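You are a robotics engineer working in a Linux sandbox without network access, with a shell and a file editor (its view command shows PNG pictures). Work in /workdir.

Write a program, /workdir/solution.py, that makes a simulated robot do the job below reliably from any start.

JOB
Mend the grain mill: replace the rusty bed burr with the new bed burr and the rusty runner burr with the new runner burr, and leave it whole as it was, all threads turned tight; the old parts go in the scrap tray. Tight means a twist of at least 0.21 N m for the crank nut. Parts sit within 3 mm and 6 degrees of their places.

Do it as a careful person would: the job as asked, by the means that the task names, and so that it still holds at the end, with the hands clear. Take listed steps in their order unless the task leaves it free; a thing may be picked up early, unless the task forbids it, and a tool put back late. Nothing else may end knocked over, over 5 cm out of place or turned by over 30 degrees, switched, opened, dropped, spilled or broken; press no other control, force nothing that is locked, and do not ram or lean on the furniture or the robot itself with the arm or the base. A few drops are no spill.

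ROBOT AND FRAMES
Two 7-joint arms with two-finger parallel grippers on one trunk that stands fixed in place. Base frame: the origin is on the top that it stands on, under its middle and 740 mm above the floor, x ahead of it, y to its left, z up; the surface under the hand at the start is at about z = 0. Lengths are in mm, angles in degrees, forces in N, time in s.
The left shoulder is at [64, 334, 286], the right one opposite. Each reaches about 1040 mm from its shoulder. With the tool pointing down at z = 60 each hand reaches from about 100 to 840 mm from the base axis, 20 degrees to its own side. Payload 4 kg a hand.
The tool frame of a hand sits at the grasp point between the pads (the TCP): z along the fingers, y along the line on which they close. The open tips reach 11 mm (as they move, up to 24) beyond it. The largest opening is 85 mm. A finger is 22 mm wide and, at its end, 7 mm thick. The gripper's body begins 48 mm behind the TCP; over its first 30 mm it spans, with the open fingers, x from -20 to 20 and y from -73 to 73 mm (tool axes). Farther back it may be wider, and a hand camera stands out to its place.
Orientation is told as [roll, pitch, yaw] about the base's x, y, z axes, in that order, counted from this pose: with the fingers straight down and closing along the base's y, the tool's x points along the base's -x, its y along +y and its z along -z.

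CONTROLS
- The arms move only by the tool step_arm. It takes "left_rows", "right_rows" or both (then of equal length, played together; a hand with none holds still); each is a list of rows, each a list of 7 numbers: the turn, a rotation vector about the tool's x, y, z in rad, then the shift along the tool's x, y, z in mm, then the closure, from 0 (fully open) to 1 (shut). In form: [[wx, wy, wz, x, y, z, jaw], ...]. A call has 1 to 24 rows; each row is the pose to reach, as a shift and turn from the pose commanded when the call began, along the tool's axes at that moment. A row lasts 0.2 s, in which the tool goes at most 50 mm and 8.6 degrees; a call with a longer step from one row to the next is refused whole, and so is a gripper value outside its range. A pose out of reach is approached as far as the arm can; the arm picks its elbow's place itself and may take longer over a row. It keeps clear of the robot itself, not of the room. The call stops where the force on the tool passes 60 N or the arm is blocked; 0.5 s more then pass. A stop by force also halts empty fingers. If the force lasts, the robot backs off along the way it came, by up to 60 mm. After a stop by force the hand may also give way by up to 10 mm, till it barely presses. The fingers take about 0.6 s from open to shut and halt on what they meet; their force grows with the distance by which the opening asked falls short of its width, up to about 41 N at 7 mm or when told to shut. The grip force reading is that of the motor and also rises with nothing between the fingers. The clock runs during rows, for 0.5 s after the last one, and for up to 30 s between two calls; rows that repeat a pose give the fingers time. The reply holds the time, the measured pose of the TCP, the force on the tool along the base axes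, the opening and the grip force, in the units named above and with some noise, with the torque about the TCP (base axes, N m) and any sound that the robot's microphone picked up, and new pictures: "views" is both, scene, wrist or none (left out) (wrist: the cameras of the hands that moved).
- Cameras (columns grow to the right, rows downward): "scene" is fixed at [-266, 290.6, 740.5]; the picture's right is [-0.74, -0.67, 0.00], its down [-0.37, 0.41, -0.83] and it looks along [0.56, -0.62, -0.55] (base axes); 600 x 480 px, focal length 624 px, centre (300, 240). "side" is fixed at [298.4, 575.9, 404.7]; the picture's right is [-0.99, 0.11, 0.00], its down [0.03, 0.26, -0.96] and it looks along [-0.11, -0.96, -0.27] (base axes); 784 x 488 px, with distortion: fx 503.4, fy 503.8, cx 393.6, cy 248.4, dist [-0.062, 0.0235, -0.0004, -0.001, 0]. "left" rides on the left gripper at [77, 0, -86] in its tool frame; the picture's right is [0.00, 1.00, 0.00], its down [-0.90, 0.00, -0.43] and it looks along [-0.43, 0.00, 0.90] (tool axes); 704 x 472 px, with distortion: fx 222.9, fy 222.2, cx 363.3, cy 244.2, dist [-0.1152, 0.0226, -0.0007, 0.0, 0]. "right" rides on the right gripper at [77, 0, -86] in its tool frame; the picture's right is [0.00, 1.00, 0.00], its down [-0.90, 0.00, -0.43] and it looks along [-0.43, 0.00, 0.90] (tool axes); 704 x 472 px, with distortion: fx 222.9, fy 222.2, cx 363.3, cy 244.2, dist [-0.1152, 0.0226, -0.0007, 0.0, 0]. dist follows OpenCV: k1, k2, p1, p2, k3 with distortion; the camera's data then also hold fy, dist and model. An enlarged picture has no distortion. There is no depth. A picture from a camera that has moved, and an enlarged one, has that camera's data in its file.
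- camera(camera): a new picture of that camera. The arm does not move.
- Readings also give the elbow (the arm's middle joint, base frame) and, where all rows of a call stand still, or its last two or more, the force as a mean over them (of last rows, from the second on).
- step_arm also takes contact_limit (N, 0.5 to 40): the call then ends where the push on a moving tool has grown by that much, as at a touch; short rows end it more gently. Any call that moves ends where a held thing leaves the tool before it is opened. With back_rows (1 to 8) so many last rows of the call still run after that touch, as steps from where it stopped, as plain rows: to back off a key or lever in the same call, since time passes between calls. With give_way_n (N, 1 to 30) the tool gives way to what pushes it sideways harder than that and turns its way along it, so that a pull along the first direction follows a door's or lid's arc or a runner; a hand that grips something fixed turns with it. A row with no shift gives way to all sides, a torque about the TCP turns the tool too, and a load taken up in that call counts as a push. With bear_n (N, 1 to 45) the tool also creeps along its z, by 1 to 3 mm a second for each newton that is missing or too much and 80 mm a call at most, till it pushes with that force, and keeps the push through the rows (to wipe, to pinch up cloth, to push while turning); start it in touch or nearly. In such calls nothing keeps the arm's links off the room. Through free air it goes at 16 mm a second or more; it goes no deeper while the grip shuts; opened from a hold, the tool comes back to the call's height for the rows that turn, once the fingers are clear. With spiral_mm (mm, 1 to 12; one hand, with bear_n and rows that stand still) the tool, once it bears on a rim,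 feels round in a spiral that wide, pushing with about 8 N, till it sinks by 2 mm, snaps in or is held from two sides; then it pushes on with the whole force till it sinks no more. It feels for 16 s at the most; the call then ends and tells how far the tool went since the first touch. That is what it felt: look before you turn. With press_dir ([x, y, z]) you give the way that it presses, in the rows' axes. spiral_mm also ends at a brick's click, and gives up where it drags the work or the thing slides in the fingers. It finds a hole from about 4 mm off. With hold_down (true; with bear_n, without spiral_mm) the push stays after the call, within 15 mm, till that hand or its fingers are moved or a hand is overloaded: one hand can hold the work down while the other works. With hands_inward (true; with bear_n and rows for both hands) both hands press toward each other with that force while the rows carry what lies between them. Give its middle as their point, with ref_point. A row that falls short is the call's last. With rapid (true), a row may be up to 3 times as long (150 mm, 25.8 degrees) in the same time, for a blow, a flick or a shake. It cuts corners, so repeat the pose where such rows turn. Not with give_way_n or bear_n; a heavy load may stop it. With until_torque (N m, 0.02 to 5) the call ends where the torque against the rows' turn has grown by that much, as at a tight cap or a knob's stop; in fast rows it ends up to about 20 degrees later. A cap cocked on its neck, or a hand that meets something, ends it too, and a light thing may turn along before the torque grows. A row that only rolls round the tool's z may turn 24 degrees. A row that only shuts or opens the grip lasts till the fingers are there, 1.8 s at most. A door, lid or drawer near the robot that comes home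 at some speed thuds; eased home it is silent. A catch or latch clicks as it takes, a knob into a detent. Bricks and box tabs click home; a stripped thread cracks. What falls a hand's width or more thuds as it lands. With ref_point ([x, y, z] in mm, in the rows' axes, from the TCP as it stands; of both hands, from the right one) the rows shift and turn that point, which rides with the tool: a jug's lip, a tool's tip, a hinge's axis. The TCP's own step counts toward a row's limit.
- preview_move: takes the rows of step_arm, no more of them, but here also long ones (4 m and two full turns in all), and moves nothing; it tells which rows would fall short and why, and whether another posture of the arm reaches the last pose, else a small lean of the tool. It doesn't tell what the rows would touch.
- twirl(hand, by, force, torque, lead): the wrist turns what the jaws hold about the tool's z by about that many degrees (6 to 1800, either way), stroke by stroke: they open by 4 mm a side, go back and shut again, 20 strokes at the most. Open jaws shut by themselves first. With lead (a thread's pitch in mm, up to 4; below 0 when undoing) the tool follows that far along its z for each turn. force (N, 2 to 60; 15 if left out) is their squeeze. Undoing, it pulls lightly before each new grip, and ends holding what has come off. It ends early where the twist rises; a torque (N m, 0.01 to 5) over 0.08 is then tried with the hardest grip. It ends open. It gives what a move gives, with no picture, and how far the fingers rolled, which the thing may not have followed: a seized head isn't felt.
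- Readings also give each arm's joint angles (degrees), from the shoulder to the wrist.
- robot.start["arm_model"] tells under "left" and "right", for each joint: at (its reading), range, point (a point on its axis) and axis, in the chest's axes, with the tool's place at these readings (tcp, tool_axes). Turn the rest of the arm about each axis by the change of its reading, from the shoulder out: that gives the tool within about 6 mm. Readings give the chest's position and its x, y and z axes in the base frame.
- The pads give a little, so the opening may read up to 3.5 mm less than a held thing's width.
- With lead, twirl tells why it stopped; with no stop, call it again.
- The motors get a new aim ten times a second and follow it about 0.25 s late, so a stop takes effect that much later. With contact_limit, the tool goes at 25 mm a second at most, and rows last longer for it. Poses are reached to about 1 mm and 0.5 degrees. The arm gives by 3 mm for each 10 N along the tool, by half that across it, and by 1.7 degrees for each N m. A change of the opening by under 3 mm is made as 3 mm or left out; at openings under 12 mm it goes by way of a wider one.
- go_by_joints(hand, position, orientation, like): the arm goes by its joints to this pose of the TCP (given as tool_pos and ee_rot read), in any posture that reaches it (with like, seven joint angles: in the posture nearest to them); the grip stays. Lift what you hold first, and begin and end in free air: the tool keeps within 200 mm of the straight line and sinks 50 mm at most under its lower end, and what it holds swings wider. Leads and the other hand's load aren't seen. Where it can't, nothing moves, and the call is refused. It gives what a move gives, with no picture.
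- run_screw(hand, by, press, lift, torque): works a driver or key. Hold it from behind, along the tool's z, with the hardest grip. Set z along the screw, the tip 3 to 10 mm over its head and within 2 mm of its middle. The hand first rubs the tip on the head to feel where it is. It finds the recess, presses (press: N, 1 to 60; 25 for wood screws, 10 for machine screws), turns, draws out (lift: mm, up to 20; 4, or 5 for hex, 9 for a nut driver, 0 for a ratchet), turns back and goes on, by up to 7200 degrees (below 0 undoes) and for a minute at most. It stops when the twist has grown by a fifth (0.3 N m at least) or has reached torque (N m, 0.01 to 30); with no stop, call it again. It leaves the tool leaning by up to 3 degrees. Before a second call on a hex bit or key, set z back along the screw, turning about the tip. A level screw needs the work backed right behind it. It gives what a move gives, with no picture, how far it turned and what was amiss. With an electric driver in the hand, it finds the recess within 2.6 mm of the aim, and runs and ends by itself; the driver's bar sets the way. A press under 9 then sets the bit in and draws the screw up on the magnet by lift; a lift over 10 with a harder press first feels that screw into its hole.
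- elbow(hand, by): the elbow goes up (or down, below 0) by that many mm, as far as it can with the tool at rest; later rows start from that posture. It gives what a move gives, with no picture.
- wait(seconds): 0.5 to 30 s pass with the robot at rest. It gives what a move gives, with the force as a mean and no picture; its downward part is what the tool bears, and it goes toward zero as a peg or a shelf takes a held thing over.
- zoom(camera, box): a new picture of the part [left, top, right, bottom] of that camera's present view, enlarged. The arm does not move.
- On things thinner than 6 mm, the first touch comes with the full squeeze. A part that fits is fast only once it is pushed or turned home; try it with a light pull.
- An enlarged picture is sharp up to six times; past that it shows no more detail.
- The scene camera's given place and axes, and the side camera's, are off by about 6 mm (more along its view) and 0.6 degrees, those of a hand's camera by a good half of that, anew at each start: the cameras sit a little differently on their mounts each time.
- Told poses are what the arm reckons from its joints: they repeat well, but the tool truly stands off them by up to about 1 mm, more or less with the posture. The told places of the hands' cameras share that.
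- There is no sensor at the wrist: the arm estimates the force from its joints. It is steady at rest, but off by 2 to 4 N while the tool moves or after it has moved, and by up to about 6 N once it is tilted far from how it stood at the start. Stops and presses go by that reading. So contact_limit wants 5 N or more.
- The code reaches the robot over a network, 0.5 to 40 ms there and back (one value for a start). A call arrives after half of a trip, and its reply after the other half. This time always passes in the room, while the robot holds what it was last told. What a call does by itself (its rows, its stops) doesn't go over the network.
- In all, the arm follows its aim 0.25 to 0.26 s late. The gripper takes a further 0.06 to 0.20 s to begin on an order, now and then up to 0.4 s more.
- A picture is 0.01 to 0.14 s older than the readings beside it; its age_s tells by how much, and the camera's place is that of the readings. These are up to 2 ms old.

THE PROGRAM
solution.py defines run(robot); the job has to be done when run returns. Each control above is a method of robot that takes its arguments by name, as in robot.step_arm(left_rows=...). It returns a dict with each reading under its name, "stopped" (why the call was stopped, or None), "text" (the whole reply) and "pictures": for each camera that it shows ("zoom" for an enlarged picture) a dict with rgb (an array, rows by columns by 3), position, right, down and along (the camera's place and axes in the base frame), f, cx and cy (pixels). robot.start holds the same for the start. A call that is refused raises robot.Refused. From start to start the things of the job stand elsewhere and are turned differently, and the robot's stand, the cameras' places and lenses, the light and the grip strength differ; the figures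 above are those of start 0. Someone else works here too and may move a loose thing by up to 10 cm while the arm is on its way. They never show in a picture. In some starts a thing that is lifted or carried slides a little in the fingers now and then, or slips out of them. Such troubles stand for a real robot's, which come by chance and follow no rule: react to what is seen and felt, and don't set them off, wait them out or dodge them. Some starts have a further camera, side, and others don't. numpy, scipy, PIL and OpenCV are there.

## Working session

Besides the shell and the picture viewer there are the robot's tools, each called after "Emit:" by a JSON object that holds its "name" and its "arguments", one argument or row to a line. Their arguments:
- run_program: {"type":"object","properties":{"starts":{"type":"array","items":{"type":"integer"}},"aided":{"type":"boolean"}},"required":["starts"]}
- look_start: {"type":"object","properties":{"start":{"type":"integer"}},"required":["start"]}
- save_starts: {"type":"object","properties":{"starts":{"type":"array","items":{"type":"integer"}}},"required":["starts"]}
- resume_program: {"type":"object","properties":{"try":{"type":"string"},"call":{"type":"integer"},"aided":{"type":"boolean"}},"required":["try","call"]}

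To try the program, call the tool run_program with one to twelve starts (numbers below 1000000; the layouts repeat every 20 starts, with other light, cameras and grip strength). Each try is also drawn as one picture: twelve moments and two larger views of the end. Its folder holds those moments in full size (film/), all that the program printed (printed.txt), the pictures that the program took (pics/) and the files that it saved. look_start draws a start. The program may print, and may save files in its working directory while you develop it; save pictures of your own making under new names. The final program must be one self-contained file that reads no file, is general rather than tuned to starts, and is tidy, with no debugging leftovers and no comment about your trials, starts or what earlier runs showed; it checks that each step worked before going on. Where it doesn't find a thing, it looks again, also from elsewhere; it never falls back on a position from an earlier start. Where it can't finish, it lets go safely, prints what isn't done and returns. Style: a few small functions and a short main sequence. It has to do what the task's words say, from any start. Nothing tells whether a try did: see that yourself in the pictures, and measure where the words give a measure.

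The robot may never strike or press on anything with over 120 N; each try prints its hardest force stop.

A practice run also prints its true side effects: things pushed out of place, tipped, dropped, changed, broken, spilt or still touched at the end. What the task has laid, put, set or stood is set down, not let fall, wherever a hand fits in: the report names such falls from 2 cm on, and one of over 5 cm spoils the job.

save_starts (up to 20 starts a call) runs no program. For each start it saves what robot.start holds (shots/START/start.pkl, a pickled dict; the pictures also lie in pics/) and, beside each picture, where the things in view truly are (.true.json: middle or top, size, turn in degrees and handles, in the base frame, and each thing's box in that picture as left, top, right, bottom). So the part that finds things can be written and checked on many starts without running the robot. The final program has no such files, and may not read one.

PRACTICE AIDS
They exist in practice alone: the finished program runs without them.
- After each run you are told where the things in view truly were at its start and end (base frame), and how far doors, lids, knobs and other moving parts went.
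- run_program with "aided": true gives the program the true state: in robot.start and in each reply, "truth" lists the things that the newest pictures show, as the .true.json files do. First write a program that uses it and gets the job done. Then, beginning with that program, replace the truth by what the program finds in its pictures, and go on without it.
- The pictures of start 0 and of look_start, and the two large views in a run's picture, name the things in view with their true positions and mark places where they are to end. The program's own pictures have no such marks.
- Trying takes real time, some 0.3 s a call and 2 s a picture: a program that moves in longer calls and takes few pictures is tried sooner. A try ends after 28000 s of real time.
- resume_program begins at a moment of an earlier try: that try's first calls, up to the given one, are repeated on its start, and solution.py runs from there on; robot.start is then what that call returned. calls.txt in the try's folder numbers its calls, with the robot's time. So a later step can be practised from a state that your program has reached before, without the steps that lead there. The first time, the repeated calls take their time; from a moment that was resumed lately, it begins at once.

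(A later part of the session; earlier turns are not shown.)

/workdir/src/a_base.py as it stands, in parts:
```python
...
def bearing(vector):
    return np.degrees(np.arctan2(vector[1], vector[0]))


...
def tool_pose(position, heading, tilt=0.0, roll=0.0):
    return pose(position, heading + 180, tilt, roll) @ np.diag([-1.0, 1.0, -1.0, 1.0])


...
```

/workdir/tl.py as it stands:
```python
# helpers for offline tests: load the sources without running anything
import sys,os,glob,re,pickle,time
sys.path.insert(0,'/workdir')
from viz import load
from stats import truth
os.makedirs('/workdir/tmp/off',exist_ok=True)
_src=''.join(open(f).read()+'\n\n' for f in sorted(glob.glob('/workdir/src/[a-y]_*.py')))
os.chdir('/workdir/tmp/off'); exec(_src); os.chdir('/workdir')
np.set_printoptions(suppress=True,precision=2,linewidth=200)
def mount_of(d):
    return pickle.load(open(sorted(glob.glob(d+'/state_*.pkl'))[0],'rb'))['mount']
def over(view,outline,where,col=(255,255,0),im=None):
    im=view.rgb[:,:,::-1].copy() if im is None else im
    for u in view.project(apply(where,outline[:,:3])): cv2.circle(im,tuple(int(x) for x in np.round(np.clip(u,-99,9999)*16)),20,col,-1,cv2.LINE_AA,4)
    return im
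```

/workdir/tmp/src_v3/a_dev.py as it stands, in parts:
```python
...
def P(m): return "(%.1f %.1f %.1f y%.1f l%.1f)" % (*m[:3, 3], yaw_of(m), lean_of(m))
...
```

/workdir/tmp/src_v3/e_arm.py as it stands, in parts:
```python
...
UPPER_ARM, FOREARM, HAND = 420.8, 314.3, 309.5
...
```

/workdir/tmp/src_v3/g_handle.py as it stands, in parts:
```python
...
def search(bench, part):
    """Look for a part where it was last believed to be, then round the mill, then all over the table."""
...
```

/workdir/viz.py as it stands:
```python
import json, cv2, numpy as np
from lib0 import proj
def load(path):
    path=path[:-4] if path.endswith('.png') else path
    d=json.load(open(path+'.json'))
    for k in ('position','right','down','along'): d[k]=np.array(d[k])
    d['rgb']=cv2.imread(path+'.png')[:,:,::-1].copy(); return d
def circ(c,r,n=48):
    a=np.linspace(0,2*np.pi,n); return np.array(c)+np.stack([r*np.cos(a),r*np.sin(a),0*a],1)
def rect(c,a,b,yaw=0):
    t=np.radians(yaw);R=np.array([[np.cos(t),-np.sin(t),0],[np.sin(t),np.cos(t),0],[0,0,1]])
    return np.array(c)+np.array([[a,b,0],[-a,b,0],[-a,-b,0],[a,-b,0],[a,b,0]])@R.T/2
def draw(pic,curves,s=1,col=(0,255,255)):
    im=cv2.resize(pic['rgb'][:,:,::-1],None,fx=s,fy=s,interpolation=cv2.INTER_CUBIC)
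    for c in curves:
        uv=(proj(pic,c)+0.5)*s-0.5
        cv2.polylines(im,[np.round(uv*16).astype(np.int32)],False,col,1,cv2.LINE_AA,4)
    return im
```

View /workdir/tmp/faces.jpg

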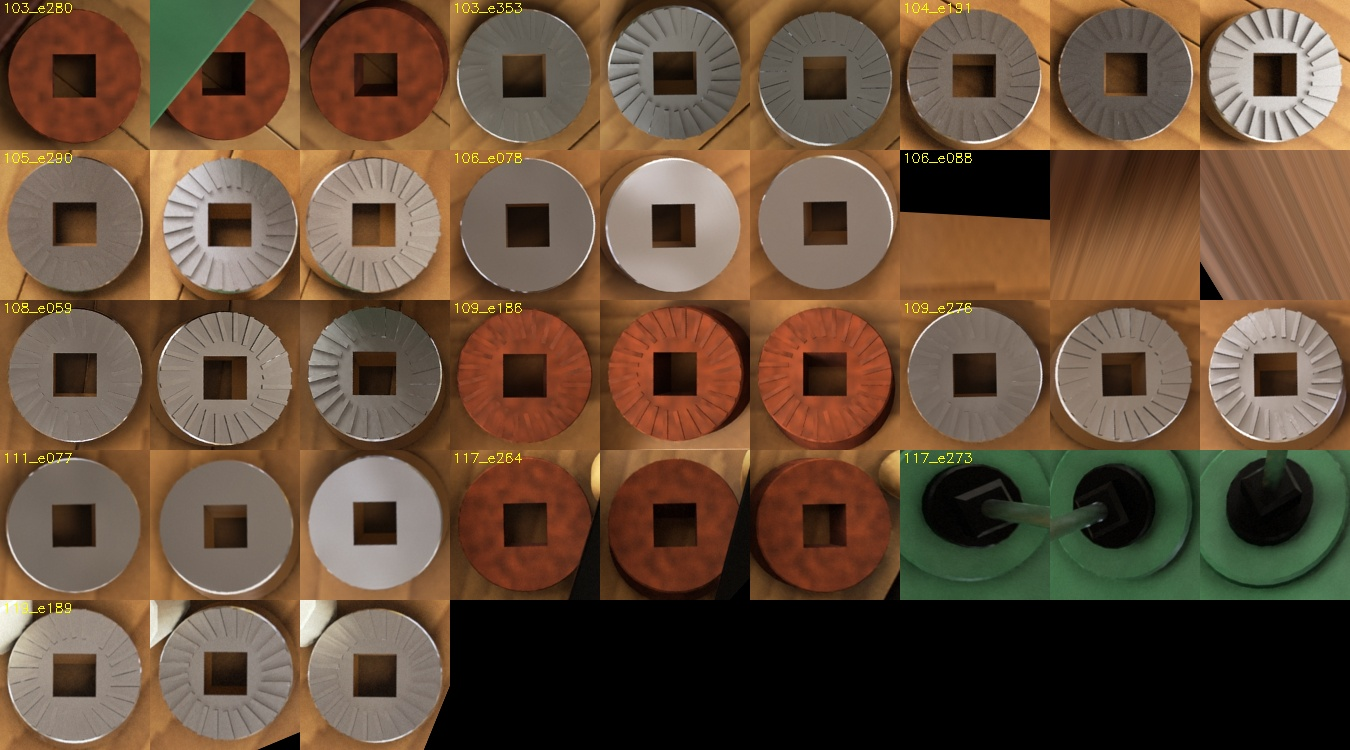

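```bash
cd /workdir; cat lgs.sh; grep -n "MISHAP\|=====\|FOUND\|WRONG\|FAILED\|^try\|^plan" runs/013_start103/log.txt | sed -n 1,200p | cut -c1-170 | awk 'NR>20 && NR<110'
```

```text
# lgs.sh RUN_START 'from pattern' N : compact log excerpt
grep -A$3 -m1 -- "$2" runs/$1/log.txt | grep -v "pic #" | sed "s/ Tz [^ ]*//; s/ \[[0-9]*\] t/ t/; s/step_ //; s/{'name.*//; s/every row is in reach/ok/" | cut -c1-${4:-230}
191:===== take_off crank after call 128 t 246.8
192:plan crank left grips 3 pairs 30
193:try 36.5 [-43. 381. 188. -37.   0.   0.] [-76. 444.  26.   6.   0.   0.]
204:try 38.0 [-76. 445.  25.   6.   0.  -0.]
209:MISHAP the crank slipped in the fingers
213:try 47.0 [-76. 376. 250.   0.   0.   0.]
217:try 45.1 [-62. 291. 250.  71.   0.   0.]
222:try 47.0 [-67. 293. 250.   0.   0.   0.]
226:try 45.5 [-47. 211. 250.  65.   0.   0.]
230:try 45.3 [-86. 211. 250. -65.   0.   0.]
236:FOUND crank err 2.4 lean err 0.0 {'name': 'mill crank', 'centre': [169.0, -8.0, 20.0], 'size': [112.0, 30.0, 40.0], 'yaw': -128.0, 'tilt': 0, 'foot_top_z': [0.0, 40.0
237:===== take_off hopper after call 158 t 291.7
238:plan hopper left grips 24 pairs 288
239:try 34.2 [-43. 381. 159.  13.   0.   0.] [-77. 483.  78.  -3.   0.   0.]
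250:try 38.0 [-77. 483.  78.  -3.  -0.  -0.]
255:MISHAP the hopper slipped in the fingers
259:try 47.0 [-73. 385. 250.   0.   0.   0.]
263:try 45.1 [-59. 300. 250.  71.   0.   0.]
268:try 46.9 [-65. 352. 250. -23.   0.   0.]
272:try 45.8 [-82. 507. 250. -51.   0.   0.]
276:try 42.9 [-71. 240. 250.  68.   0.   0.]
281:FOUND hopper err 1.9 lean err 0.2 {'name': 'mill hopper', 'centre': [86.0, -46.0, 37.0], 'size': [78.0, 78.0, 77.0], 'yaw': -121.0, 'tilt': 93, 'foot_top_z': [-11.0, 
282:plan hopper left grips 4 pairs 3
283:try 15.2 [-82. 401.  46.  59. -20. -22.] [-75. 480.  75. -75.  72.   0.]
294:try 10.7 [-75. 479.  76. -74.  72.  -0.]
301:try 10.8 [ -3. 518.  76.  34.  72.  -0.]
308:try 9.9 [-16. 358.  76. -54.  72.  -0.]
313:MISHAP the left arm was held up on its way
314:try 9.9 [-16. 358.  76. -54.  72.  -0.]
316:try 8.8 [ 15. 321.  76. -64.  72.  -0.]
318:MISHAP the hopper cannot be brought to its place
319:MISHAP the hopper cannot be brought to its place
320:MISHAP the hopper cannot be brought to its place
321:MISHAP the hopper cannot be brought to its place
322:MISHAP the hopper cannot be brought to its place
323:FAILED take_off hopper it keeps going wrong
328:===== scrap rusty runner burr after call 214 t 403.7
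329:plan rusty runner burr left grips 57 pairs 1950
330:try 33.1 [-42. 373. 161. -48.  38.  -0.] [-61. 653.  61.   1.  38.   0.]
341:try 34.8 [-61. 654.  61.   1.  38.  -0.]
346:MISHAP the rusty runner burr slipped in the fingers
350:try 47.0 [-68. 418. 250.  20.   0.   0.]
355:try 44.9 [-43. 578. 250. -51.   0.   0.]
360:try 47.0 [-45. 505. 250.   0.   0.   0.]
365:try 45.4 [-35. 417. 250.  75.   0.   0.]
369:try 45.4 [-69. 354. 250.  23.  35.   0.]
374:FOUND rusty runner burr err 2.8 lean err 0.7 {'name': 'rusty runner burr', 'centre': [448.0, -39.0, 20.0], 'size': [58.0, 58.0, 68.0], 'yaw': -34.0, 'tilt': 109, 'foo
379:MISHAP the rusty runner burr is out of reach
380:MISHAP the rusty runner burr is out of reach
381:MISHAP the rusty runner burr is out of reach
382:MISHAP the rusty runner burr is out of reach
383:MISHAP the rusty runner burr is out of reach
384:MISHAP the rusty runner burr is out of reach
385:FAILED scrap rusty runner burr it keeps going wrong
386:===== scrap rusty bed burr after call 248 t 461.6
387:plan rusty bed burr left grips 17 pairs 813
388:try 22.3 [-44. 377. 116.  53.  27.   0.] [-58. 625.  28.  68.  27.   0.]
401:try 27.6 [-58. 625.  27.  68.  27.   0.]
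406:MISHAP the rusty bed burr slipped in the fingers
410:try 47.0 [-55. 462. 250.   0.   0.   0.]
414:try 45.1 [-44. 375. 250.  74.   0.   0.]
419:try 47.0 [-53. 429. 250.   0.   0.   0.]
423:try 45.5 [-40. 343. 250.  73.   0.   0.]
427:try 45.4 [-65. 343. 250. -73.   0.   0.]
433:FOUND rusty bed burr err 2.1 lean err 0.0 {'name': 'rusty bed burr', 'centre': [346.0, -41.0, 6.0], 'size': [58.0, 58.0, 12.0], 'yaw': 51.0, 'tilt': 180, 'foot_top_z'
434:plan rusty bed burr left grips 9 pairs 168
435:try 28.3 [-53. 470.  24. -56. -27.  -0.] [  7. 596.  24.  73. -27.   0.]
438:try 28.2 [-53. 470.  24. -56. -27.  -0.] [-75. 579.  24.  75. -27.   0.]
450:try 34.6 [-75. 579.  24.  76. -27.  -0.]
467:plan rusty bed burr left grips 18 pairs 864
468:try 40.6 [-76. 570.  24.   6.  27.   0.] [-58. 625.  28.  68.  27.   0.]
479:try 27.8 [-58. 625.  27.  68.  27.   0.]
485:try 27.3 [-59. 627.  27.  69.  27.   0.]
498:===== mount new bed burr after call 322 t 593.6
499:plan new bed burr left grips 30 pairs 344
500:try 42.9 [-55. 157.  24. -33. -36.  -0.] [ -1. 649.  24. 101. -36.  -0.]
503:try 42.0 [-54. 157.  24.  -5. -27.   0.] [-75. 580.  24.  65. -27.   0.]
514:try 34.4 [-75. 578.  24.  85. -27.  -0.]
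518:MISHAP the new bed burr slipped in the fingers
522:try 47.0 [-60. 218. 250.   0.   0.   0.]
526:try 45.1 [-90. 143. 250. -55.   0.   0.]
531:try 47.0 [-60. 178. 250.   0.   0.   0.]
535:try 44.4 [-18. 214. 250.   4.   0.   0.]
539:try 42.6 [-98. 226. 250.  38.   0.   0.]
544:FOUND new bed burr err 1.6 lean err 0.0 {'name': 'new bed burr', 'centre': [173.0, 143.0, 6.0], 'size': [58.0, 58.0, 12.0], 'yaw': -48.0, 'tilt': 0, 'foot_top_z': [0.
545:plan new bed burr left grips 29 pairs 584
546:try 49.0 [-59. 221.  23. -29. -18.   0.] [  6. 596.  23. -66. -18.   0.]
557:try 36.7 [  6. 596.  23. -66. -18.  -0.]
575:plan new bed burr left grips 21 pairs 40
```

```bash
cd /workdir; sed -n 282,327p runs/013_start103/log.txt | grep -v "pic #" | sed "s/ Tz [^ ]*//; s/ \[[0-9]*\] t/ t/; s/step_ //; s/{'name.*//; s/every row is in reach/ok/" | cut -c1-290; grep -h "^try.*\] \[" runs/013_start*/log.txt | awk '{print}' | grep -E " -?(4[5-9]|[5-9][0-9])\. +-?[0-9]+\.\]" | head -40
```

```text
plan hopper left grips 4 pairs 3
try 15.2 [-82. 401.  46.  59. -20. -22.] [-75. 480.  75. -75.  72.   0.]
preview 3 ok
preview 8 ok
travel room 20 reach 3 via [136]
  #190 t351.2 l 8  p [100.6, -89.0, 114.2] r [-22.2, -20.2, 156.6] F [-0.7, 0.7, 0.5] w 73.3 gf 0.1 q [96, 50, 28, 77, -20, 87, -37]  
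sight hopper 0.53 (51.9 -25.6 38.9 y-121.4 l93.2) TRUE (86.0 -46.0 -1.5 y-121 l93)
  #192 t352.2 l 1  p [100.9, -90.1, 117.1] r [-22.1, -20.1, 156.6] F [-1.0, 0.7, 0.4] w 73.3 gf 0.1 q [96, 50, 28, 77, -20, 87, -37]  
  #193 t355.9 l 16 contact_limit=8 p [115.3, -67.0, 45.5] r [-22.4, -19.7, 156.2] F [0.0, 1.2, -1.0] w 73.3 gf 0.0 q [94, 54, 26, 84, -21, 76, -34]  
  #194 t357.4 l 2  p [116.5, -67.5, 49.3] r [-22.7, -19.5, 156.4] F [0.0, 2.0, 5.6] w 56.9 gf 33.7 q [94, 54, 27, 84, -21, 77, -34]  
  #195 t358.4 l 2  p [115.3, -67.3, 76.5] r [-22.1, -19.6, 156.1] F [-0.8, -0.5, -3.1] w 56.6 gf 33.3 q [95, 51, 28, 83, -20, 80, -33]  
try 10.7 [-75. 479.  76. -74.  72.  -0.]
preview 10 ok
preview 9 ok
travel room 10 reach 3 via [276, 236]
  #198 t368.4 l 22  p [180.1, -101.0, 248.7] r [-7.4, 41.4, 72.6] F [-0.7, 1.7, -3.8] w 56.6 gf 32.6 q [61, 6, 4, 129, -71, 26, 108]  
  #199 t371.1 l 10  p [214.1, -113.5, 185.9] r [-0.8, 72.7, 29.9] F [-1.4, 3.6, -3.6] w 56.6 gf 32.5 q [32, 52, -4, 95, -58, 84, 149]  
spot wood 0.00
try 10.8 [ -3. 518.  76.  34.  72.  -0.]
preview 12 ok
travel room 20 reach 3 via [276, 456]
  #202 t378.8 l 22  p [497.8, 147.8, 412.9] r [-0.2, 72.7, 165.5] F [-2.4, 0.4, -5.5] w 56.6 gf 32.6 q [-52, -25, -60, 135, -142, 24, 126]  
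  #203 t382.7 l 17  p [531.0, 275.3, 185.5] r [-0.1, 72.4, -149.8] F [-1.7, 0.8, -2.8] w 56.6 gf 32.7 q [-91, -80, -97, 133, -151, 14, 66]  
  #204 t384.3 l elbow 0  p [531.0, 275.2, 185.8] r [-0.1, 72.3, -149.8] F [-2.0, 0.2, -2.5] w 56.6 gf 32.5 q [-91, -77, -100, 133, -169, 13, 86]  left hand out of reach, approached as far as the arm can: row 1
spot wood 0.23
try 9.9 [-16. 358.  76. -54.  72.  -0.]
preview 11 ok
travel room 20 reach 3 via [206, 300, 300, 206]
  #207 t393.5 l 22  p [440.9, 267.8, 299.7] r [-0.1, -0.1, 146.4] F [-0.7, 0.2, -1.7] w 56.6 gf 32.3 q [-120, -30, -96, 93, -30, 83, 59]  
  #208 t397.4 l 18  p [392.6, 268.9, 222.5] r [0.3, 60.3, 110.8] F [-2.5, 1.3, -4.1] w 56.6 gf 32.6 q [-175, -44, -110, 130, -64, 109, 175]  left hand out of reach, approached as far as the arm can: row 15 (row 15: joint 1, 7 at its end (1 is at the shoulder); short by 7.0 mm and 5.0 degre
MISHAP the left arm was held up on its way
try 9.9 [-16. 358.  76. -54.  72.  -0.]
preview 2 left hand would fall short: row 1, 2 (row 1: joint 1, 7 at its end (1 is at the shoulder); short by 65.0 mm and 12.0 degrees; another posture of the arm reaches the last pose)
try 8.8 [ 15. 321.  76. -64.  72.  -0.]
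preview 3 left hand would fall short: row 1, 2, 3 (row 1: joint 1, 7 at its end (1 is at the shoulder); short by 77.0 mm and 12.0 degrees; another posture of the arm reaches the last pose)
MISHAP the hopper cannot be brought to its place
MISHAP the hopper cannot be brought to its place
MISHAP the hopper cannot be brought to its place
MISHAP the hopper cannot be brought to its place
MISHAP the hopper cannot be brought to its place
FAILED take_off hopper it keeps going wrong
  #211 t400.2 l 2  p [392.4, 268.7, 222.7] r [0.3, 60.3, 110.8] F [-2.4, 1.3, -4.0] w 56.6 gf 33.1 q [-175, -44, -110, 129, -64, 109, 175]  
  #212 t401.1 l 22 contact_limit=6 p [393.8, 267.4, 218.8] r [0.3, 60.3, 110.8] F [-2.4, 1.7, -4.1] w 56.6 gf 32.6 q [-175, -44, -111, 130, -64, 109, 175]  left hand out of reach, approached as far as the arm can: row 2 (row 2: joint 1, 7 at its end (1 is at the shoulder); short by 6.0 mm 
  #213 t402.2 l 2  p [393.8, 267.4, 218.9] r [0.3, 60.3, 110.8] F [-2.2, 1.8, -2.5] w 72.9 gf 0.1 q [-175, -44, -111, 130, -64, 109, 175]  heard: thud
  #214 t403.7 l 4  p [393.2, 267.3, 298.6] r [0.2, 60.2, 110.7] F [-1.6, 2.0, -2.6] w 72.9 gf 0.0 q [-170, -27, -110, 124, -60, 105, 156]  
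try 35.6 [-48. 404.  56.  58.  45.   0.] [-43. 464.  56.  33.  45.   0.]
try 41.5 [-48. 399.  56.  50.  45.   0.] [-43. 464.  56.  33.  45.  -0.]
try 15.2 [-82. 401.  46.  59. -20. -22.] [-75. 480.  75. -75.  72.   0.]
try 13.9 [-82. 401.  46.  59. -20. -22.] [-12. 323.  75. -58.  72.  -0.]
try 13.1 [-82. 401.  46.  59. -20. -22.] [ 14. 322.  75. -64.  72.  -0.]
try 11.7 [-82. 401.  46.  59. -20. -22.] [ 10. 321.  75.  60.  72.  -0.]
try 13.9 [-82. 401.  46.  59. -20. -22.] [-12. 323.  75. -58.  72.  -0.]
try 2.6 [-82. 400.  47.  55. -12. -21.] [-12. 323.  72. -58.  81.   0.]
try 13.9 [-82. 401.  46.  59. -20. -22.] [-12. 323.  75. -58.  72.  -0.]
try 2.6 [-82. 400.  47.  55. -12. -21.] [-12. 323.  72. -58.  81.   0.]
try 13.9 [-82. 401.  46.  59. -20. -22.] [-12. 323.  75. -58.  72.  -0.]
try 2.6 [-82. 400.  47.  55. -12. -21.] [-12. 323.  72. -58.  81.   0.]
try 13.9 [-82. 401.  46.  59. -20. -22.] [-12. 323.  75. -58.  72.  -0.]
try 2.6 [-82. 400.  47.  55. -12. -21.] [-12. 323.  72. -58.  81.   0.]
try 13.9 [-82. 401.  46.  59. -20. -22.] [-12. 323.  75. -58.  72.  -0.]
try 2.6 [-82. 400.  47.  55. -12. -21.] [-12. 323.  72. -58.  81.   0.]
try 44.9 [-12. 508.  31.  25. -38.  12.] [-15. 471.  39.  35.  45.   0.]
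try 41.7 [  2. 433.  23. -52.  45.   0.] [ 14. 444.  23. -44.  45.   0.]
try 23.3 [-70. 547.  56. -70.  45.  -0.] [-55. 305.  56. -65.  45.   0.]
try 12.4 [-70. 542.  54. -50.  54.  -0.] [-55. 305.  54. -65.  54.  -0.]
try 2.5 [-71. 543.  56. -49.  45.  -0.] [-55. 305.  56. -65.  45.  -0.]
try 22.1 [-55. 305.  56. -66.  45.   0.] [-55. 305.  56. -65.  45.  -0.]
try 40.6 [-90. 188.  23. -87. -45.  -0.] [  6. 446.  23.  64. -45.   0.]
try 18.2 [-44. 292.  56. -76.  45.  -0.] [-18. 424.  56. -42.  45.   0.]
try 17.7 [-44. 292.  56. -77.  45.   0.] [-18. 424.  56. -42.  45.   0.]
try 20.0 [-43. 300.  28.  63.  45.   0.] [-43. 299.  28.  63.  45.   0.]
try 20.0 [-43. 300.  28.  63.  45.   0.] [-43. 299.  28.  63.  45.   0.]
try 20.0 [-43. 300.  28.  63.  45.   0.] [-43. 299.  28.  63.  45.   0.]
try 48.5 [-21. 121.  23.   1. -45.  -0.] [ -4. 563.  23.  84. -45.   0.]
try 48.5 [-19. 120.  23.  11. -45.   0.] [ -4. 563.  23.  84. -45.  -0.]
try 47.4 [ -5. 554.  23.  15.  45.   0.] [-76. 568.  23. -14.  45.   0.]
try 48.7 [-79. 542.  39. -21.  45.   0.] [-79. 541.  39. -21.  45.  -0.]
try 25.2 [-38. 278.  37. -40. -46.  25.] [-17. 484.  79.  47.  54.   0.]
try 21.8 [-59. 404.  35. -62. -10. -21.] [-15. 561.  32. -75.  72.   0.]
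try 17.7 [-87. 459.  28. -23.  45.   0.] [-28. 464.  28. -62.  45.  -0.]
try 32.6 [-26. 484.  28.  97. -42.  -8.] [-28. 464.  28. -62.  45.   0.]
try 29.3 [-26. 484.  28. -83.  42.   8.] [-28. 476.  28.  58. -45.   0.]
try 34.7 [-24. 561.  22. -41. -18.  12.] [-18. 587.  35.  28.  63.   0.]
try 19.6 [-24. 553.  23. -34.  -0.  -9.] [-24. 564.  29. -66.  81.   0.]
try 15.5 [-24. 558.  22. -46.   0.  21.] [-22. 596.  29. -58.  81.   0.]
```

```bash
cd /workdir; python3 - <<'E'
import pickle,glob
s=pickle.load(open(sorted(glob.glob('shots/*/start.pkl'))[0],'rb'))
m=s['arm_model']['left']
for k,v in m.items(): print(k,v)
E
cat t_mock.py; cat t_mockdrop.py
```

```text
at [48.61, 28.52, -6.04, 43.37, 3.11, 108.08, 127.03]
range [[-175.0, 175.0], [-126.0, 126.0], [-175.0, 175.0], [2.0, 145.0], [-175.0, 175.0], [-117.0, 117.0], [-175.0, 175.0]]
point [[60.0, 330.0, -128.3], [64.0, 333.6, 0.0], [135.2, 262.4, 184.9], [196.5, 183.3, 370.1], [310.6, 21.5, 435.5], [371.0, -59.0, 468.7], [371.3, -59.3, 301.2]]
axis [[0.0, 0.0, -1.0], [0.7503, 0.6611, 0.0], [0.3157, -0.3582, 0.8787], [0.8072, 0.5881, -0.0502], [0.572, -0.7583, 0.3127], [0.7981, 0.6026, 0.0014], [0.0026, -0.0011, -1.0]]
slides [False, False, False, False, False, False, False]
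tcp [371.7, -59.4, 159.2]
tool_axes [[-1.0, -0.0003, -0.0026], [-0.0003, 1.0, -0.0011], [0.0026, -0.0011, -1.0]]
import sys,os,pickle,glob,time
sys.path.insert(0,'/workdir')
from stats import truth
from viz import load
TR={s:truth(s) for s in range(20)}; ST={s:pickle.load(open(f'shots/{s}/start.pkl','rb')) for s in range(20)}
src=open('solution.py').read(); os.makedirs('tmp/mock',exist_ok=True); os.chdir('tmp/mock')
exec(src)
LOGCALL=lambda *a:None; OVER=lambda *a:None; EXTRA=lambda *a:None; SAVE=lambda *a:None; STAGE=lambda b,a,p:LOG('=====',a.__name__,p.name)
class Mock:
    class Refused(Exception): pass
    def __init__(s,k):
        s.start=dict(ST[k]); s.state={x:tool_pose(s.start[x+'_tool_pos'],180) for x in('left','right')}; s.t=0; s.w={'left':85,'right':85}; s.bench=None; s.calls=0; s.minroom=99; s.maxz=0
    def reply(s,stopped=None):
        r=dict(t=s.t,stopped=stopped,text='')
        for x,T in s.state.items():
            h,t,ro=tool_angles(T); r.update({x+'_tool_pos':T[:3,3].copy(),x+'_ee_rot':[ro,t,h-180],x+'_grip_width':s.w[x],x+'_joint angles':[0]*7,x+'_finger_force':30,x+'_contact_force':[0,0,0],x+'_wrist_torque':[0,0,.5 if s.w[x]<30 else 0]})
        return r
    def go_by_joints(s,hand,position,orientation,like): s.state[hand]=tool_pose(position,orientation[2]+180); s.t+=4; return s.reply()
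    def twirl(s,**k): return s.reply('torque asked')
    def preview_move(s,**k):
        rows=np.array(list(k.values())[0]); R=Rotation.from_rotvec(np.vstack([[0,0,0],rows[:,:3]]))
        if np.degrees((R[:-1].inv()*R[1:]).magnitude()).sum()>720 or np.linalg.norm(np.diff(np.vstack([[0,0,0],rows[:,3:6]]),axis=0),axis=1).sum()>4000: print('preview too long')
        return dict(text='every row is in reach')
    def step_arm(s,**k):
        x='left' if 'left_rows' in k else 'right'; rows=k[x+'_rows']; assert 1<=len(rows)<=24; B=s.state[x]; prev=B; s.calls+=1; arm=getattr(s.bench,x)
        for r in rows:
            D=np.eye(4); D[:3,:3]=Rotation.from_rotvec(r[:3]).as_matrix(); D[:3,3]=r[3:6]; T=B@D; d=np.linalg.inv(prev)@T
            rv=np.degrees(Rotation.from_matrix(d[:3,:3]).as_rotvec()); L=np.linalg.norm(d[:3,3])
            assert L<=50 and (np.linalg.norm(rv)<=8.6 or (np.hypot(*rv[:2])<.1 and abs(rv[2])<=24.001)),(rv,L)
            s.t+=max(.2,L/25 if 'contact_limit' in k else 0,abs(rv[2])/70); prev=T; w=85*(1-r[6])
            if w<s.w[x]-1 or w>s.w[x]: 
                s.w[x]=w
                for p in s.bench.parts:
                    for h in p.handles:
                        if abs(h.width-10-w)<.1: s.w[x]=h.width-1
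            if arm.part and 'contact_limit' in k:
                W=T@arm.hold; floor=arm.part.seat_z+(7.5 if arm.part is s.bench.nut else 0) if s.bench.on_spindle(W) else 0
                if W[2,3]<floor: s.state[x]=shifted(T,(floor-W[2,3])*UP); s.t+=.5; return s.reply('force')
            if arm.reach(T[None])[0]<-2 and s.t>10: LOG('REACH',arm.reach(T[None]),np.round(arm.polar(T))); s.minroom=min(s.minroom,arm.reach(T[None])[0])
        s.state[x]=prev; s.t+=.5; return s.reply()
class V:
    def shows(s,*a): return np.ones(3)
Arm.look=lambda s:V(); Arm.zoom=lambda *a:None
sight=lambda arm,part,guess,span,turn=None:(1,guess)
fit=lambda v,o,g,*a:(1,g)
match=lambda *a,**k:(0,np.eye(4))
def survey(b):
    r=b.left.robot; r.bench=b; T=TR[K]; M=np.array(T['mill hopper']['centre'])*[1,1,0]
    b.right.unfold(*PARKING['right']); b.right.parked=True; b.left.unfold(*LOOKOUTS[0])
    b.mill=pose(M); b.tray=pose(M+[40,-290,0],90); L=T.get('mill leaflet',dict(centre=[500,-100,0],yaw=-90))
    b.others=placed(pose(np.array(L['centre'])*[1,1,0],L['yaw']+90)@pose([-97,0,0]),LEAFLET_SOLIDS)+[(*(M[:2]+[130,280]),0,0,25,60,0),(*(M[:2]+[130,460]),0,0,60,110,0)]
    for p in b.parts:
        p.yaw=-90; p.pose=b.seat(p)
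        if p.name in T and 'new' in p.name: p.pose=pose(np.array(T[p.name]['centre'])*[1,1,0],T[p.name]['yaw'])
    b.bare=(GRID_X<650)&(GRID_X>-60)&(abs(GRID_Y)<600)
for K in [int(a) for a in sys.argv[1:]] or range(20):
    _LOG=open(f'log{K}.txt','w'); t=time.time(); r=Mock(K); print(K,end=' '); run(r); _LOG.close()
    L=open(f'log{K}.txt').read().split('\n'); pl=[(l.split(),n.split()) for l,n in zip(L,L[1:]) if l.startswith('plan')]
    print('    calls',r.calls,'reach',round(r.minroom),'%.0fs'%(time.time()-t),' '.join('%s%s:%s'%(w[1][0]+w[2][0],'R' if 'right' in w else '',n[1][:2] if n[0]=='try' else '-') for w,n in pl), 'travel',min(float(l.split()[2]) for l in L if l.startswith('travel')))
import sys,os,pickle,glob,time
sys.path.insert(0,'/workdir')
from stats import truth
from viz import load
TR={s:truth(s) for s in range(20)}; ST={s:pickle.load(open(f'shots/{s}/start.pkl','rb')) for s in range(20)}
src=open('solution.py').read(); os.makedirs('tmp/mock',exist_ok=True); os.chdir('tmp/mock')
exec(src)
LOGCALL=lambda *a:None; OVER=lambda *a:None; EXTRA=lambda *a:None; SAVE=lambda *a:None; STAGE=lambda b,a,p:LOG('=====',a.__name__,p.name)
class Mock:
    class Refused(Exception): pass
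    def __init__(s,k):
        s.start=dict(ST[k]); s.state={x:tool_pose(s.start[x+'_tool_pos'],180) for x in('left','right')}; s.t=0; s.w={'left':85,'right':85}; s.bench=None; s.calls=0; s.minroom=99; s.maxz=0
    def reply(s,stopped=None):
        r=dict(t=s.t,stopped=stopped,text='')
        for x,T in s.state.items():
            h,t,ro=tool_angles(T); r.update({x+'_tool_pos':T[:3,3].copy(),x+'_ee_rot':[ro,t,h-180],x+'_grip_width':s.w[x],x+'_joint angles':[0]*7,x+'_finger_force':30,x+'_contact_force':[0,0,0],x+'_wrist_torque':[0,0,.5 if s.w[x]<30 else 0]})
        return r
    def go_by_joints(s,hand,position,orientation,like): s.state[hand]=tool_pose(position,orientation[2]+180); s.t+=4; return s.reply()
    def twirl(s,**k): return s.reply('torque asked')
    def preview_move(s,**k):
        rows=np.array(list(k.values())[0]); R=Rotation.from_rotvec(np.vstack([[0,0,0],rows[:,:3]]))
        if np.degrees((R[:-1].inv()*R[1:]).magnitude()).sum()>720 or np.linalg.norm(np.diff(np.vstack([[0,0,0],rows[:,3:6]]),axis=0),axis=1).sum()>4000: print('preview too long')
        return dict(text='every row is in reach')
    def step_arm(s,**k):
        x='left' if 'left_rows' in k else 'right'; rows=k[x+'_rows']; assert 1<=len(rows)<=24; B=s.state[x]; prev=B; s.calls+=1; arm=getattr(s.bench,x)
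        for r in rows:
            D=np.eye(4); D[:3,:3]=Rotation.from_rotvec(r[:3]).as_matrix(); D[:3,3]=r[3:6]; T=B@D; d=np.linalg.inv(prev)@T
            rv=np.degrees(Rotation.from_matrix(d[:3,:3]).as_rotvec()); L=np.linalg.norm(d[:3,3])
            assert L<=50 and (np.linalg.norm(rv)<=8.6 or (np.hypot(*rv[:2])<.1 and abs(rv[2])<=24.001)),(rv,L)
            s.t+=max(.2,L/25 if 'contact_limit' in k else 0,abs(rv[2])/70); prev=T; w=85*(1-r[6])
            if w<s.w[x]-1 or w>s.w[x]: 
                s.w[x]=w
                for p in s.bench.parts:
                    for h in p.handles:
                        if abs(h.width-10-w)<.1: s.w[x]=h.width-1
            if arm.part and 'contact_limit' in k:
                W=T@arm.hold; floor=arm.part.seat_z+(7.5 if arm.part is s.bench.nut else 0) if s.bench.on_spindle(W) else 0
                if W[2,3]<floor: s.state[x]=shifted(T,(floor-W[2,3])*UP); s.t+=.5; return s.reply('force')
            if arm.reach(T[None])[0]<-2 and s.t>10: LOG('REACH',arm.reach(T[None]),np.round(arm.polar(T))); s.minroom=min(s.minroom,arm.reach(T[None])[0])
        s.state[x]=prev; s.t+=.5; return s.reply()
class V:
    def shows(s,*a): return np.ones(3)
Arm.look=lambda s:V(); Arm.zoom=lambda *a:None
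sight=lambda arm,part,guess,span,turn=None:(1,guess)
fit=lambda v,o,g,*a:(1,g)
match=lambda *a,**k:(0,np.eye(4))
def survey(b):
    r=b.left.robot; r.bench=b; T=TR[K]; M=np.array(T['mill hopper']['centre'])*[1,1,0]
    b.right.unfold(*PARKING['right']); b.right.parked=True; b.left.unfold(*LOOKOUTS[0])
    b.mill=pose(M); b.tray=pose(M+[40,-290,0],90); L=T.get('mill leaflet',dict(centre=[500,-100,0],yaw=-90))
    b.others=placed(pose(np.array(L['centre'])*[1,1,0],L['yaw']+90)@pose([-97,0,0]),LEAFLET_SOLIDS)+[(*(M[:2]+[130,280]),0,0,25,60,0),(*(M[:2]+[130,460]),0,0,60,110,0)]
    for p in b.parts:
        p.yaw=-90; p.pose=b.seat(p)
        if p.name in T and 'new' in p.name: p.pose=pose(np.array(T[p.name]['centre'])*[1,1,0],T[p.name]['yaw'])
    b.bare=(GRID_X<650)&(GRID_X>-60)&(abs(GRID_Y)<600)

# ---- drops
import random as _r
PIC=ST[0]['pictures']['left']; REAL={}
Mock.camera=lambda s,camera:{}
def _look(s):
    moved=s.tool@np.linalg.inv(s.start_tool); lens=s.robot.start['pictures'][s.side]
    v=View({**lens,**{k:moved[:3,:3]@lens[k] for k in('right','down','along')},'position':apply(moved,np.array(lens['position']))}); 
    v.shows=lambda c,p:np.ones(p.shape[:2],np.float32); return v
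Arm.look=_look; Arm.zoom=lambda s,*a:_look(s)
EXAMINED=SEARCHED=lambda *a:None
_lose=Part.lose
def lose(part,where,how):
    b=BENCH[0]; p=where[:3,3]*[1,1,0]; R=np.eye(4)
    if lean_of(where)>40: R=pose([0,0,0],_r.uniform(0,360),{'crank nut':180,'new bed burr':180,'new runner burr':109,'hopper':98,'crank':0}.get(part.name,0),90*(part.name=='crank'))
    if b.on_spindle(where) and where[2,3]<185: W=b.seat(part)
    else:
        for k in range(999):
            q=p+np.array([_r.gauss(0,5+k),_r.gauss(0,5+k),0]); W=shifted(R,q-part.underside(R)*UP)
            if beside(part.hull(W),b.obstacles(part)).min()>3: break
    REAL[part.name]=W; _TRUTH[TNAME(part)]=dict(centre=apply(W,np.array([41.*(part.name=='crank'),0,part.height/2])),tilt=lean_of(W),yaw=yaw_of(W)); LOG('LANDS',P(W))
    _lose(part,where,how)
Part.lose=lose
_lp=likely_place; _match=match
def likely_place(bench,part,views,tried):
    _lp(bench,part,views,tried); return 1,apply(REAL[part.name],part.middle)
fit_freely=lambda views,part,point:(float(np.linalg.norm(apply(REAL[part.name],part.middle)-point)<40),REAL[part.name])
_sv=survey; BENCH=[None]
def survey(b): BENCH[0]=b; _sv(b)
for K in [int(a) for a in sys.argv[1:]]:
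    _LOG=open(f'log{K}.txt','w'); t=time.time(); r=Mock(K); print('=====',K); run(r); _LOG.close(); print('   %.0fs'%(time.time()-t))
```

```bash
cd /workdir; cat > t_tmp.py <<'E'
from tl import *
for k in ('103_e128','117_e124'):
    print(k,P(pickle.load(open('tmp/ex/%s.pkl'%k,'rb'))))
    d,e=k.split('_'); S=pickle.load(open(sorted(glob.glob('runs/013_start%s/state_*.pkl'%d))[0],'rb')); print(np.round(S['others'][11:]), P(S['mill']))
# predicted q7 against logs
class R: start=pickle.load(open('shots/0/start.pkl','rb'))
rows=[]
for f in glob.glob('runs/013_start*/log.txt'):
    for l in open(f):
        m=re.search(r'\] t[\d.]+ l step_.*? p (\[.*?\]) r (\[.*?\]) .* q (\[.*?\])',l)
        if m:
            p,r,q=(eval(x) for x in m.groups()); rows.append((tool_pose(p,r[2]+180,r[1],r[0]),q))
tools=np.array([r[0] for r in rows]); q=np.array([r[1] for r in rows])
wr=tools[:,:3,3]-HAND*tools[:,:3,2]-[60,330,286]; d=np.linalg.norm(wr,axis=1); az=bearing(wr.T)
sag=np.arccos(np.clip((d**2+FOREARM**2-UPPER_ARM**2)/(2*d*FOREARM),-1,1)); sl=np.arcsin(wr[:,2]/d)-sag
f=np.c_[np.cos(sl)*np.cos(np.radians(az)),np.cos(sl)*np.sin(np.radians(az)),np.sin(sl)]
loc=np.einsum('ki,kij->kj',f,tools[:,:3,:3]); bend=np.degrees(np.arccos(loc[:,2])); turn=bearing(loc.T)
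tilt=np.degrees(np.arccos(-tools[:,2,2])); sw=abs(np.sin(np.radians(q[:,1]))*np.sin(np.radians(q[:,2])))
for k in np.argsort(-tilt)[:400:7]: print('tilt %.0f bend %.0f q7 %.0f'%(tilt[k],bend[k],turn[k]),q[k],'%.2f'%sw[k])
ok=sw<.1; print(np.percentile(abs(abs(turn)-abs(q[:,6]))[ok],[50,90,99]),np.percentile(abs(bend-q[:,5])[ok],[50,90,99]))
for lo in range(0,180,10):
    s=(abs(turn)>=lo)&(abs(turn)<lo+10)
    if s.any(): print(lo,s.sum(),np.percentile(sw[s],[50,90,100]))
E
python3 t_tmp.py
```

```text
103_e128 (477.3 485.1 12.1 y118.6 l72.1)
[[  -95.  -214.     0.     0.    15.   110.     0.]
 [  -94.   106.     0.     0.    39.   110.     0.]
 [  -94.   166.     0.     0.    13.   110.     0.]
 [  -96.   252.     0.     0.     8.    60.     0.]
 [  -96.   275.     0.     0.     8.   110.     0.]
 [  471.   354.     0.     0.    21.    85.     0.]
 [  -95.   440.     0.     0.    73.   110.     0.]
 [   11.   403.     0.     0.    30.   110.     0.]
 [  506.   558.     0.     0.    73.   110.     0.]
 [  -95.   535.     0.     0.    13.   110.     0.]
 [  -94.   616.     0.     0.    62.   110.     0.]
 [ -554. -1564.     0.     0.    60.  -687.     0.]] (338.9 71.0 0.0 y-0.3 l0.0)
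117_e124 (380.0 295.4 19.8 y36.2 l113.9)
[[  724.  -610.     0.     0.    78.   110.     0.]
 [  371.   153.     0.     0.    19.    85.     0.]
 [  400.   349.     0.     0.    61.   110.     0.]
 [ -416. -1779.     0.     0.    60.  -687.     0.]
 [  410.   -97.     0.     0.    60.    53.     0.]] (239.3 -130.8 0.0 y0.5 l0.0)
tilt 82 bend 95 q7 -144 [-29  77 -40  72 -37  73 128] 0.63
tilt 73 bend 29 q7 144 [ -52  -25  -60  135 -142   24  126] 0.37
tilt 65 bend 90 q7 40 [-15  72  12  62 -63  96 -36] 0.20
tilt 65 bend 94 q7 45 [-15  64  13  64 -63 100 -41] 0.20
tilt 65 bend 86 q7 23 [-28  65  20  85 -54  97 -13] 0.31
tilt 60 bend 69 q7 -157 [-175  -44 -111  130  -64  109  175] 0.65
tilt 54 bend 57 q7 147 [  85   34   40  123   62   36 -135] 0.36
tilt 51 bend 90 q7 -26 [48 51 14 90 -1 89 35] 0.19
tilt 50 bend 76 q7 24 [-76  40 -33 110 -20  67 -42] 0.35
tilt 50 bend 62 q7 13 [-72  56 -28 111 -16  51 -35] 0.39
tilt 45 bend 61 q7 0 [ 34  37  19 127  -8  62  13] 0.20
tilt 45 bend 80 q7 52 [  2  58  32  69 -63  94 -40] 0.45
tilt 45 bend 57 q7 -159 [-37  45 -57 128 -10  36 113] 0.59
tilt 45 bend 45 q7 -175 [-32  50   0 126 -94  44 175] 0.00
tilt 45 bend 50 q7 -168 [-11  40 -18 130 -45  41 157] 0.20
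tilt 45 bend 61 q7 2 [ 29  37  23 127 -12  63  14] 0.24
tilt 45 bend 45 q7 176 [  76   44   -5  132   94   48 -175] 0.06
tilt 45 bend 76 q7 44 [ -8  67  17  64 -55  83 -37] 0.27
tilt 45 bend 56 q7 -136 [-58  61 -62 101  11  35  78] 0.77
tilt 45 bend 52 q7 -159 [ 13  28   2 134 -57  53 159] 0.02
tilt 42 bend 68 q7 -134 [ -4  55 -13  86 -30  62 126] 0.18
tilt 40 bend 56 q7 10 [ 47  45  -6 115  34  58 -14] 0.07
tilt 39 bend 100 q7 14 [ -7  63 -15  51  -8  97 -20] 0.23
tilt 38 bend 11 q7 25 [ 88  31  19 101 -31  11  23] 0.17
tilt 38 bend 31 q7 -130 [ 32  21 -15 130 -79  25 127] 0.09
tilt 38 bend 19 q7 -33 [63 62 -9 63 -5 18 19] 0.14
tilt 38 bend 28 q7 -122 [ 13  34 -51 122  -2   5  48] 0.43
tilt 38 bend 41 q7 -136 [-124  -33 -113  131  -74   74  148] 0.50
tilt 38 bend 13 q7 -126 [ 38  29 -39 124 -52  -6  74] 0.31
tilt 38 bend 41 q7 -90 [-91 -18 -99 120 -64  62 107] 0.31
tilt 38 bend 53 q7 -74 [-72 -11 -83 110 -52  66  88] 0.19
tilt 38 bend 17 q7 -65 [ 61  14  -7 118 -44  15  60] 0.03
tilt 38 bend 36 q7 99 [127  21  71 124  15  21 -57] 0.34
tilt 38 bend 90 q7 27 [  0  50  41  78 -40 101  -7] 0.50
tilt 37 bend 26 q7 -179 [  7  45  -7 120  38 -22   7] 0.09
tilt 36 bend 46 q7 0 [ 36  38   2 131  -4  45   2] 0.02
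tilt 36 bend 76 q7 45 [-11  66  23  62 -50  84 -35] 0.36
tilt 36 bend 84 q7 -27 [ 8 46  5 81 16 82 29] 0.06
tilt 35 bend 41 q7 -20 [ 79  45   4  59 -17  41  22] 0.05
tilt 35 bend 23 q7 -53 [ 29  15 -26 113 -16  20  35] 0.11
tilt 35 bend 43 q7 0 [72 47 -4 54  5 42 -2] 0.05
tilt 35 bend 73 q7 -98 [ 13  43 -26  67 -18  67  87] 0.30
tilt 35 bend 80 q7 116 [ 28 -41 -51 123  -4  61 -51] 0.51
tilt 35 bend 45 q7 -18 [ 56  51 -27  51  20  46   2] 0.35
tilt 30 bend 52 q7 90 [ 81   2 -19 119  37  52 -91] 0.01
tilt 30 bend 71 q7 -18 [ 45  24   6 112  11  70  20] 0.04
tilt 30 bend 57 q7 -14 [ 45  33   7 117  11  56  18] 0.07
tilt 30 bend 71 q7 15 [ 26  47  22  92 -24  75  -2] 0.27
tilt 30 bend 73 q7 22 [ 19  53  19  82 -28  77 -10] 0.26
tilt 30 bend 84 q7 53 [ 68  51 -25  76  11  85 -66] 0.33
tilt 30 bend 74 q7 51 [ 94  54  27  84 -21  77 -34] 0.37
tilt 29 bend 73 q7 51 [ 94  54  26  84 -21  76 -34] 0.35
tilt 29 bend 73 q7 50 [ 64  56 -27  82  16  75 -67] 0.38
tilt 29 bend 85 q7 51 [ 66  46 -24  79  10  85 -64] 0.29
tilt 29 bend 73 q7 50 [ 74  53  -9  83   3  73 -56] 0.12
tilt 29 bend 73 q7 50 [ 66  55 -24  83  14  74 -66] 0.33
tilt 28 bend 20 q7 139 [ 83  42  31 123  25   0 -73] 0.34
tilt 28 bend 16 q7 96 [107  28  32 124  -7   6 -24] 0.25
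[ 2.73  7.9  45.14] [0.39 1.7  6.66]
0 437 [0.1  0.33 0.61]
10 206 [0.13 0.39 0.66]
20 195 [0.16 0.35 0.55]
30 140 [0.13 0.33 0.57]
40 98 [0.17 0.34 0.68]
50 229 [0.19 0.41 0.84]
60 180 [0.12 0.35 0.72]
70 219 [0.08 0.34 0.62]
80 746 [0.65 0.74 0.77]
90 81 [0.24 0.46 0.68]
100 48 [0.25 0.37 0.72]
110 19 [0.22 0.37 0.51]
120 35 [0.27 0.43 0.48]
130 26 [0.16 0.49 0.77]
140 22 [0.22 0.55 0.63]
150 28 [0.16 0.65 0.66]
160 19 [0.25 0.54 0.58]
170 30 [0.16 0.35 0.98]
```

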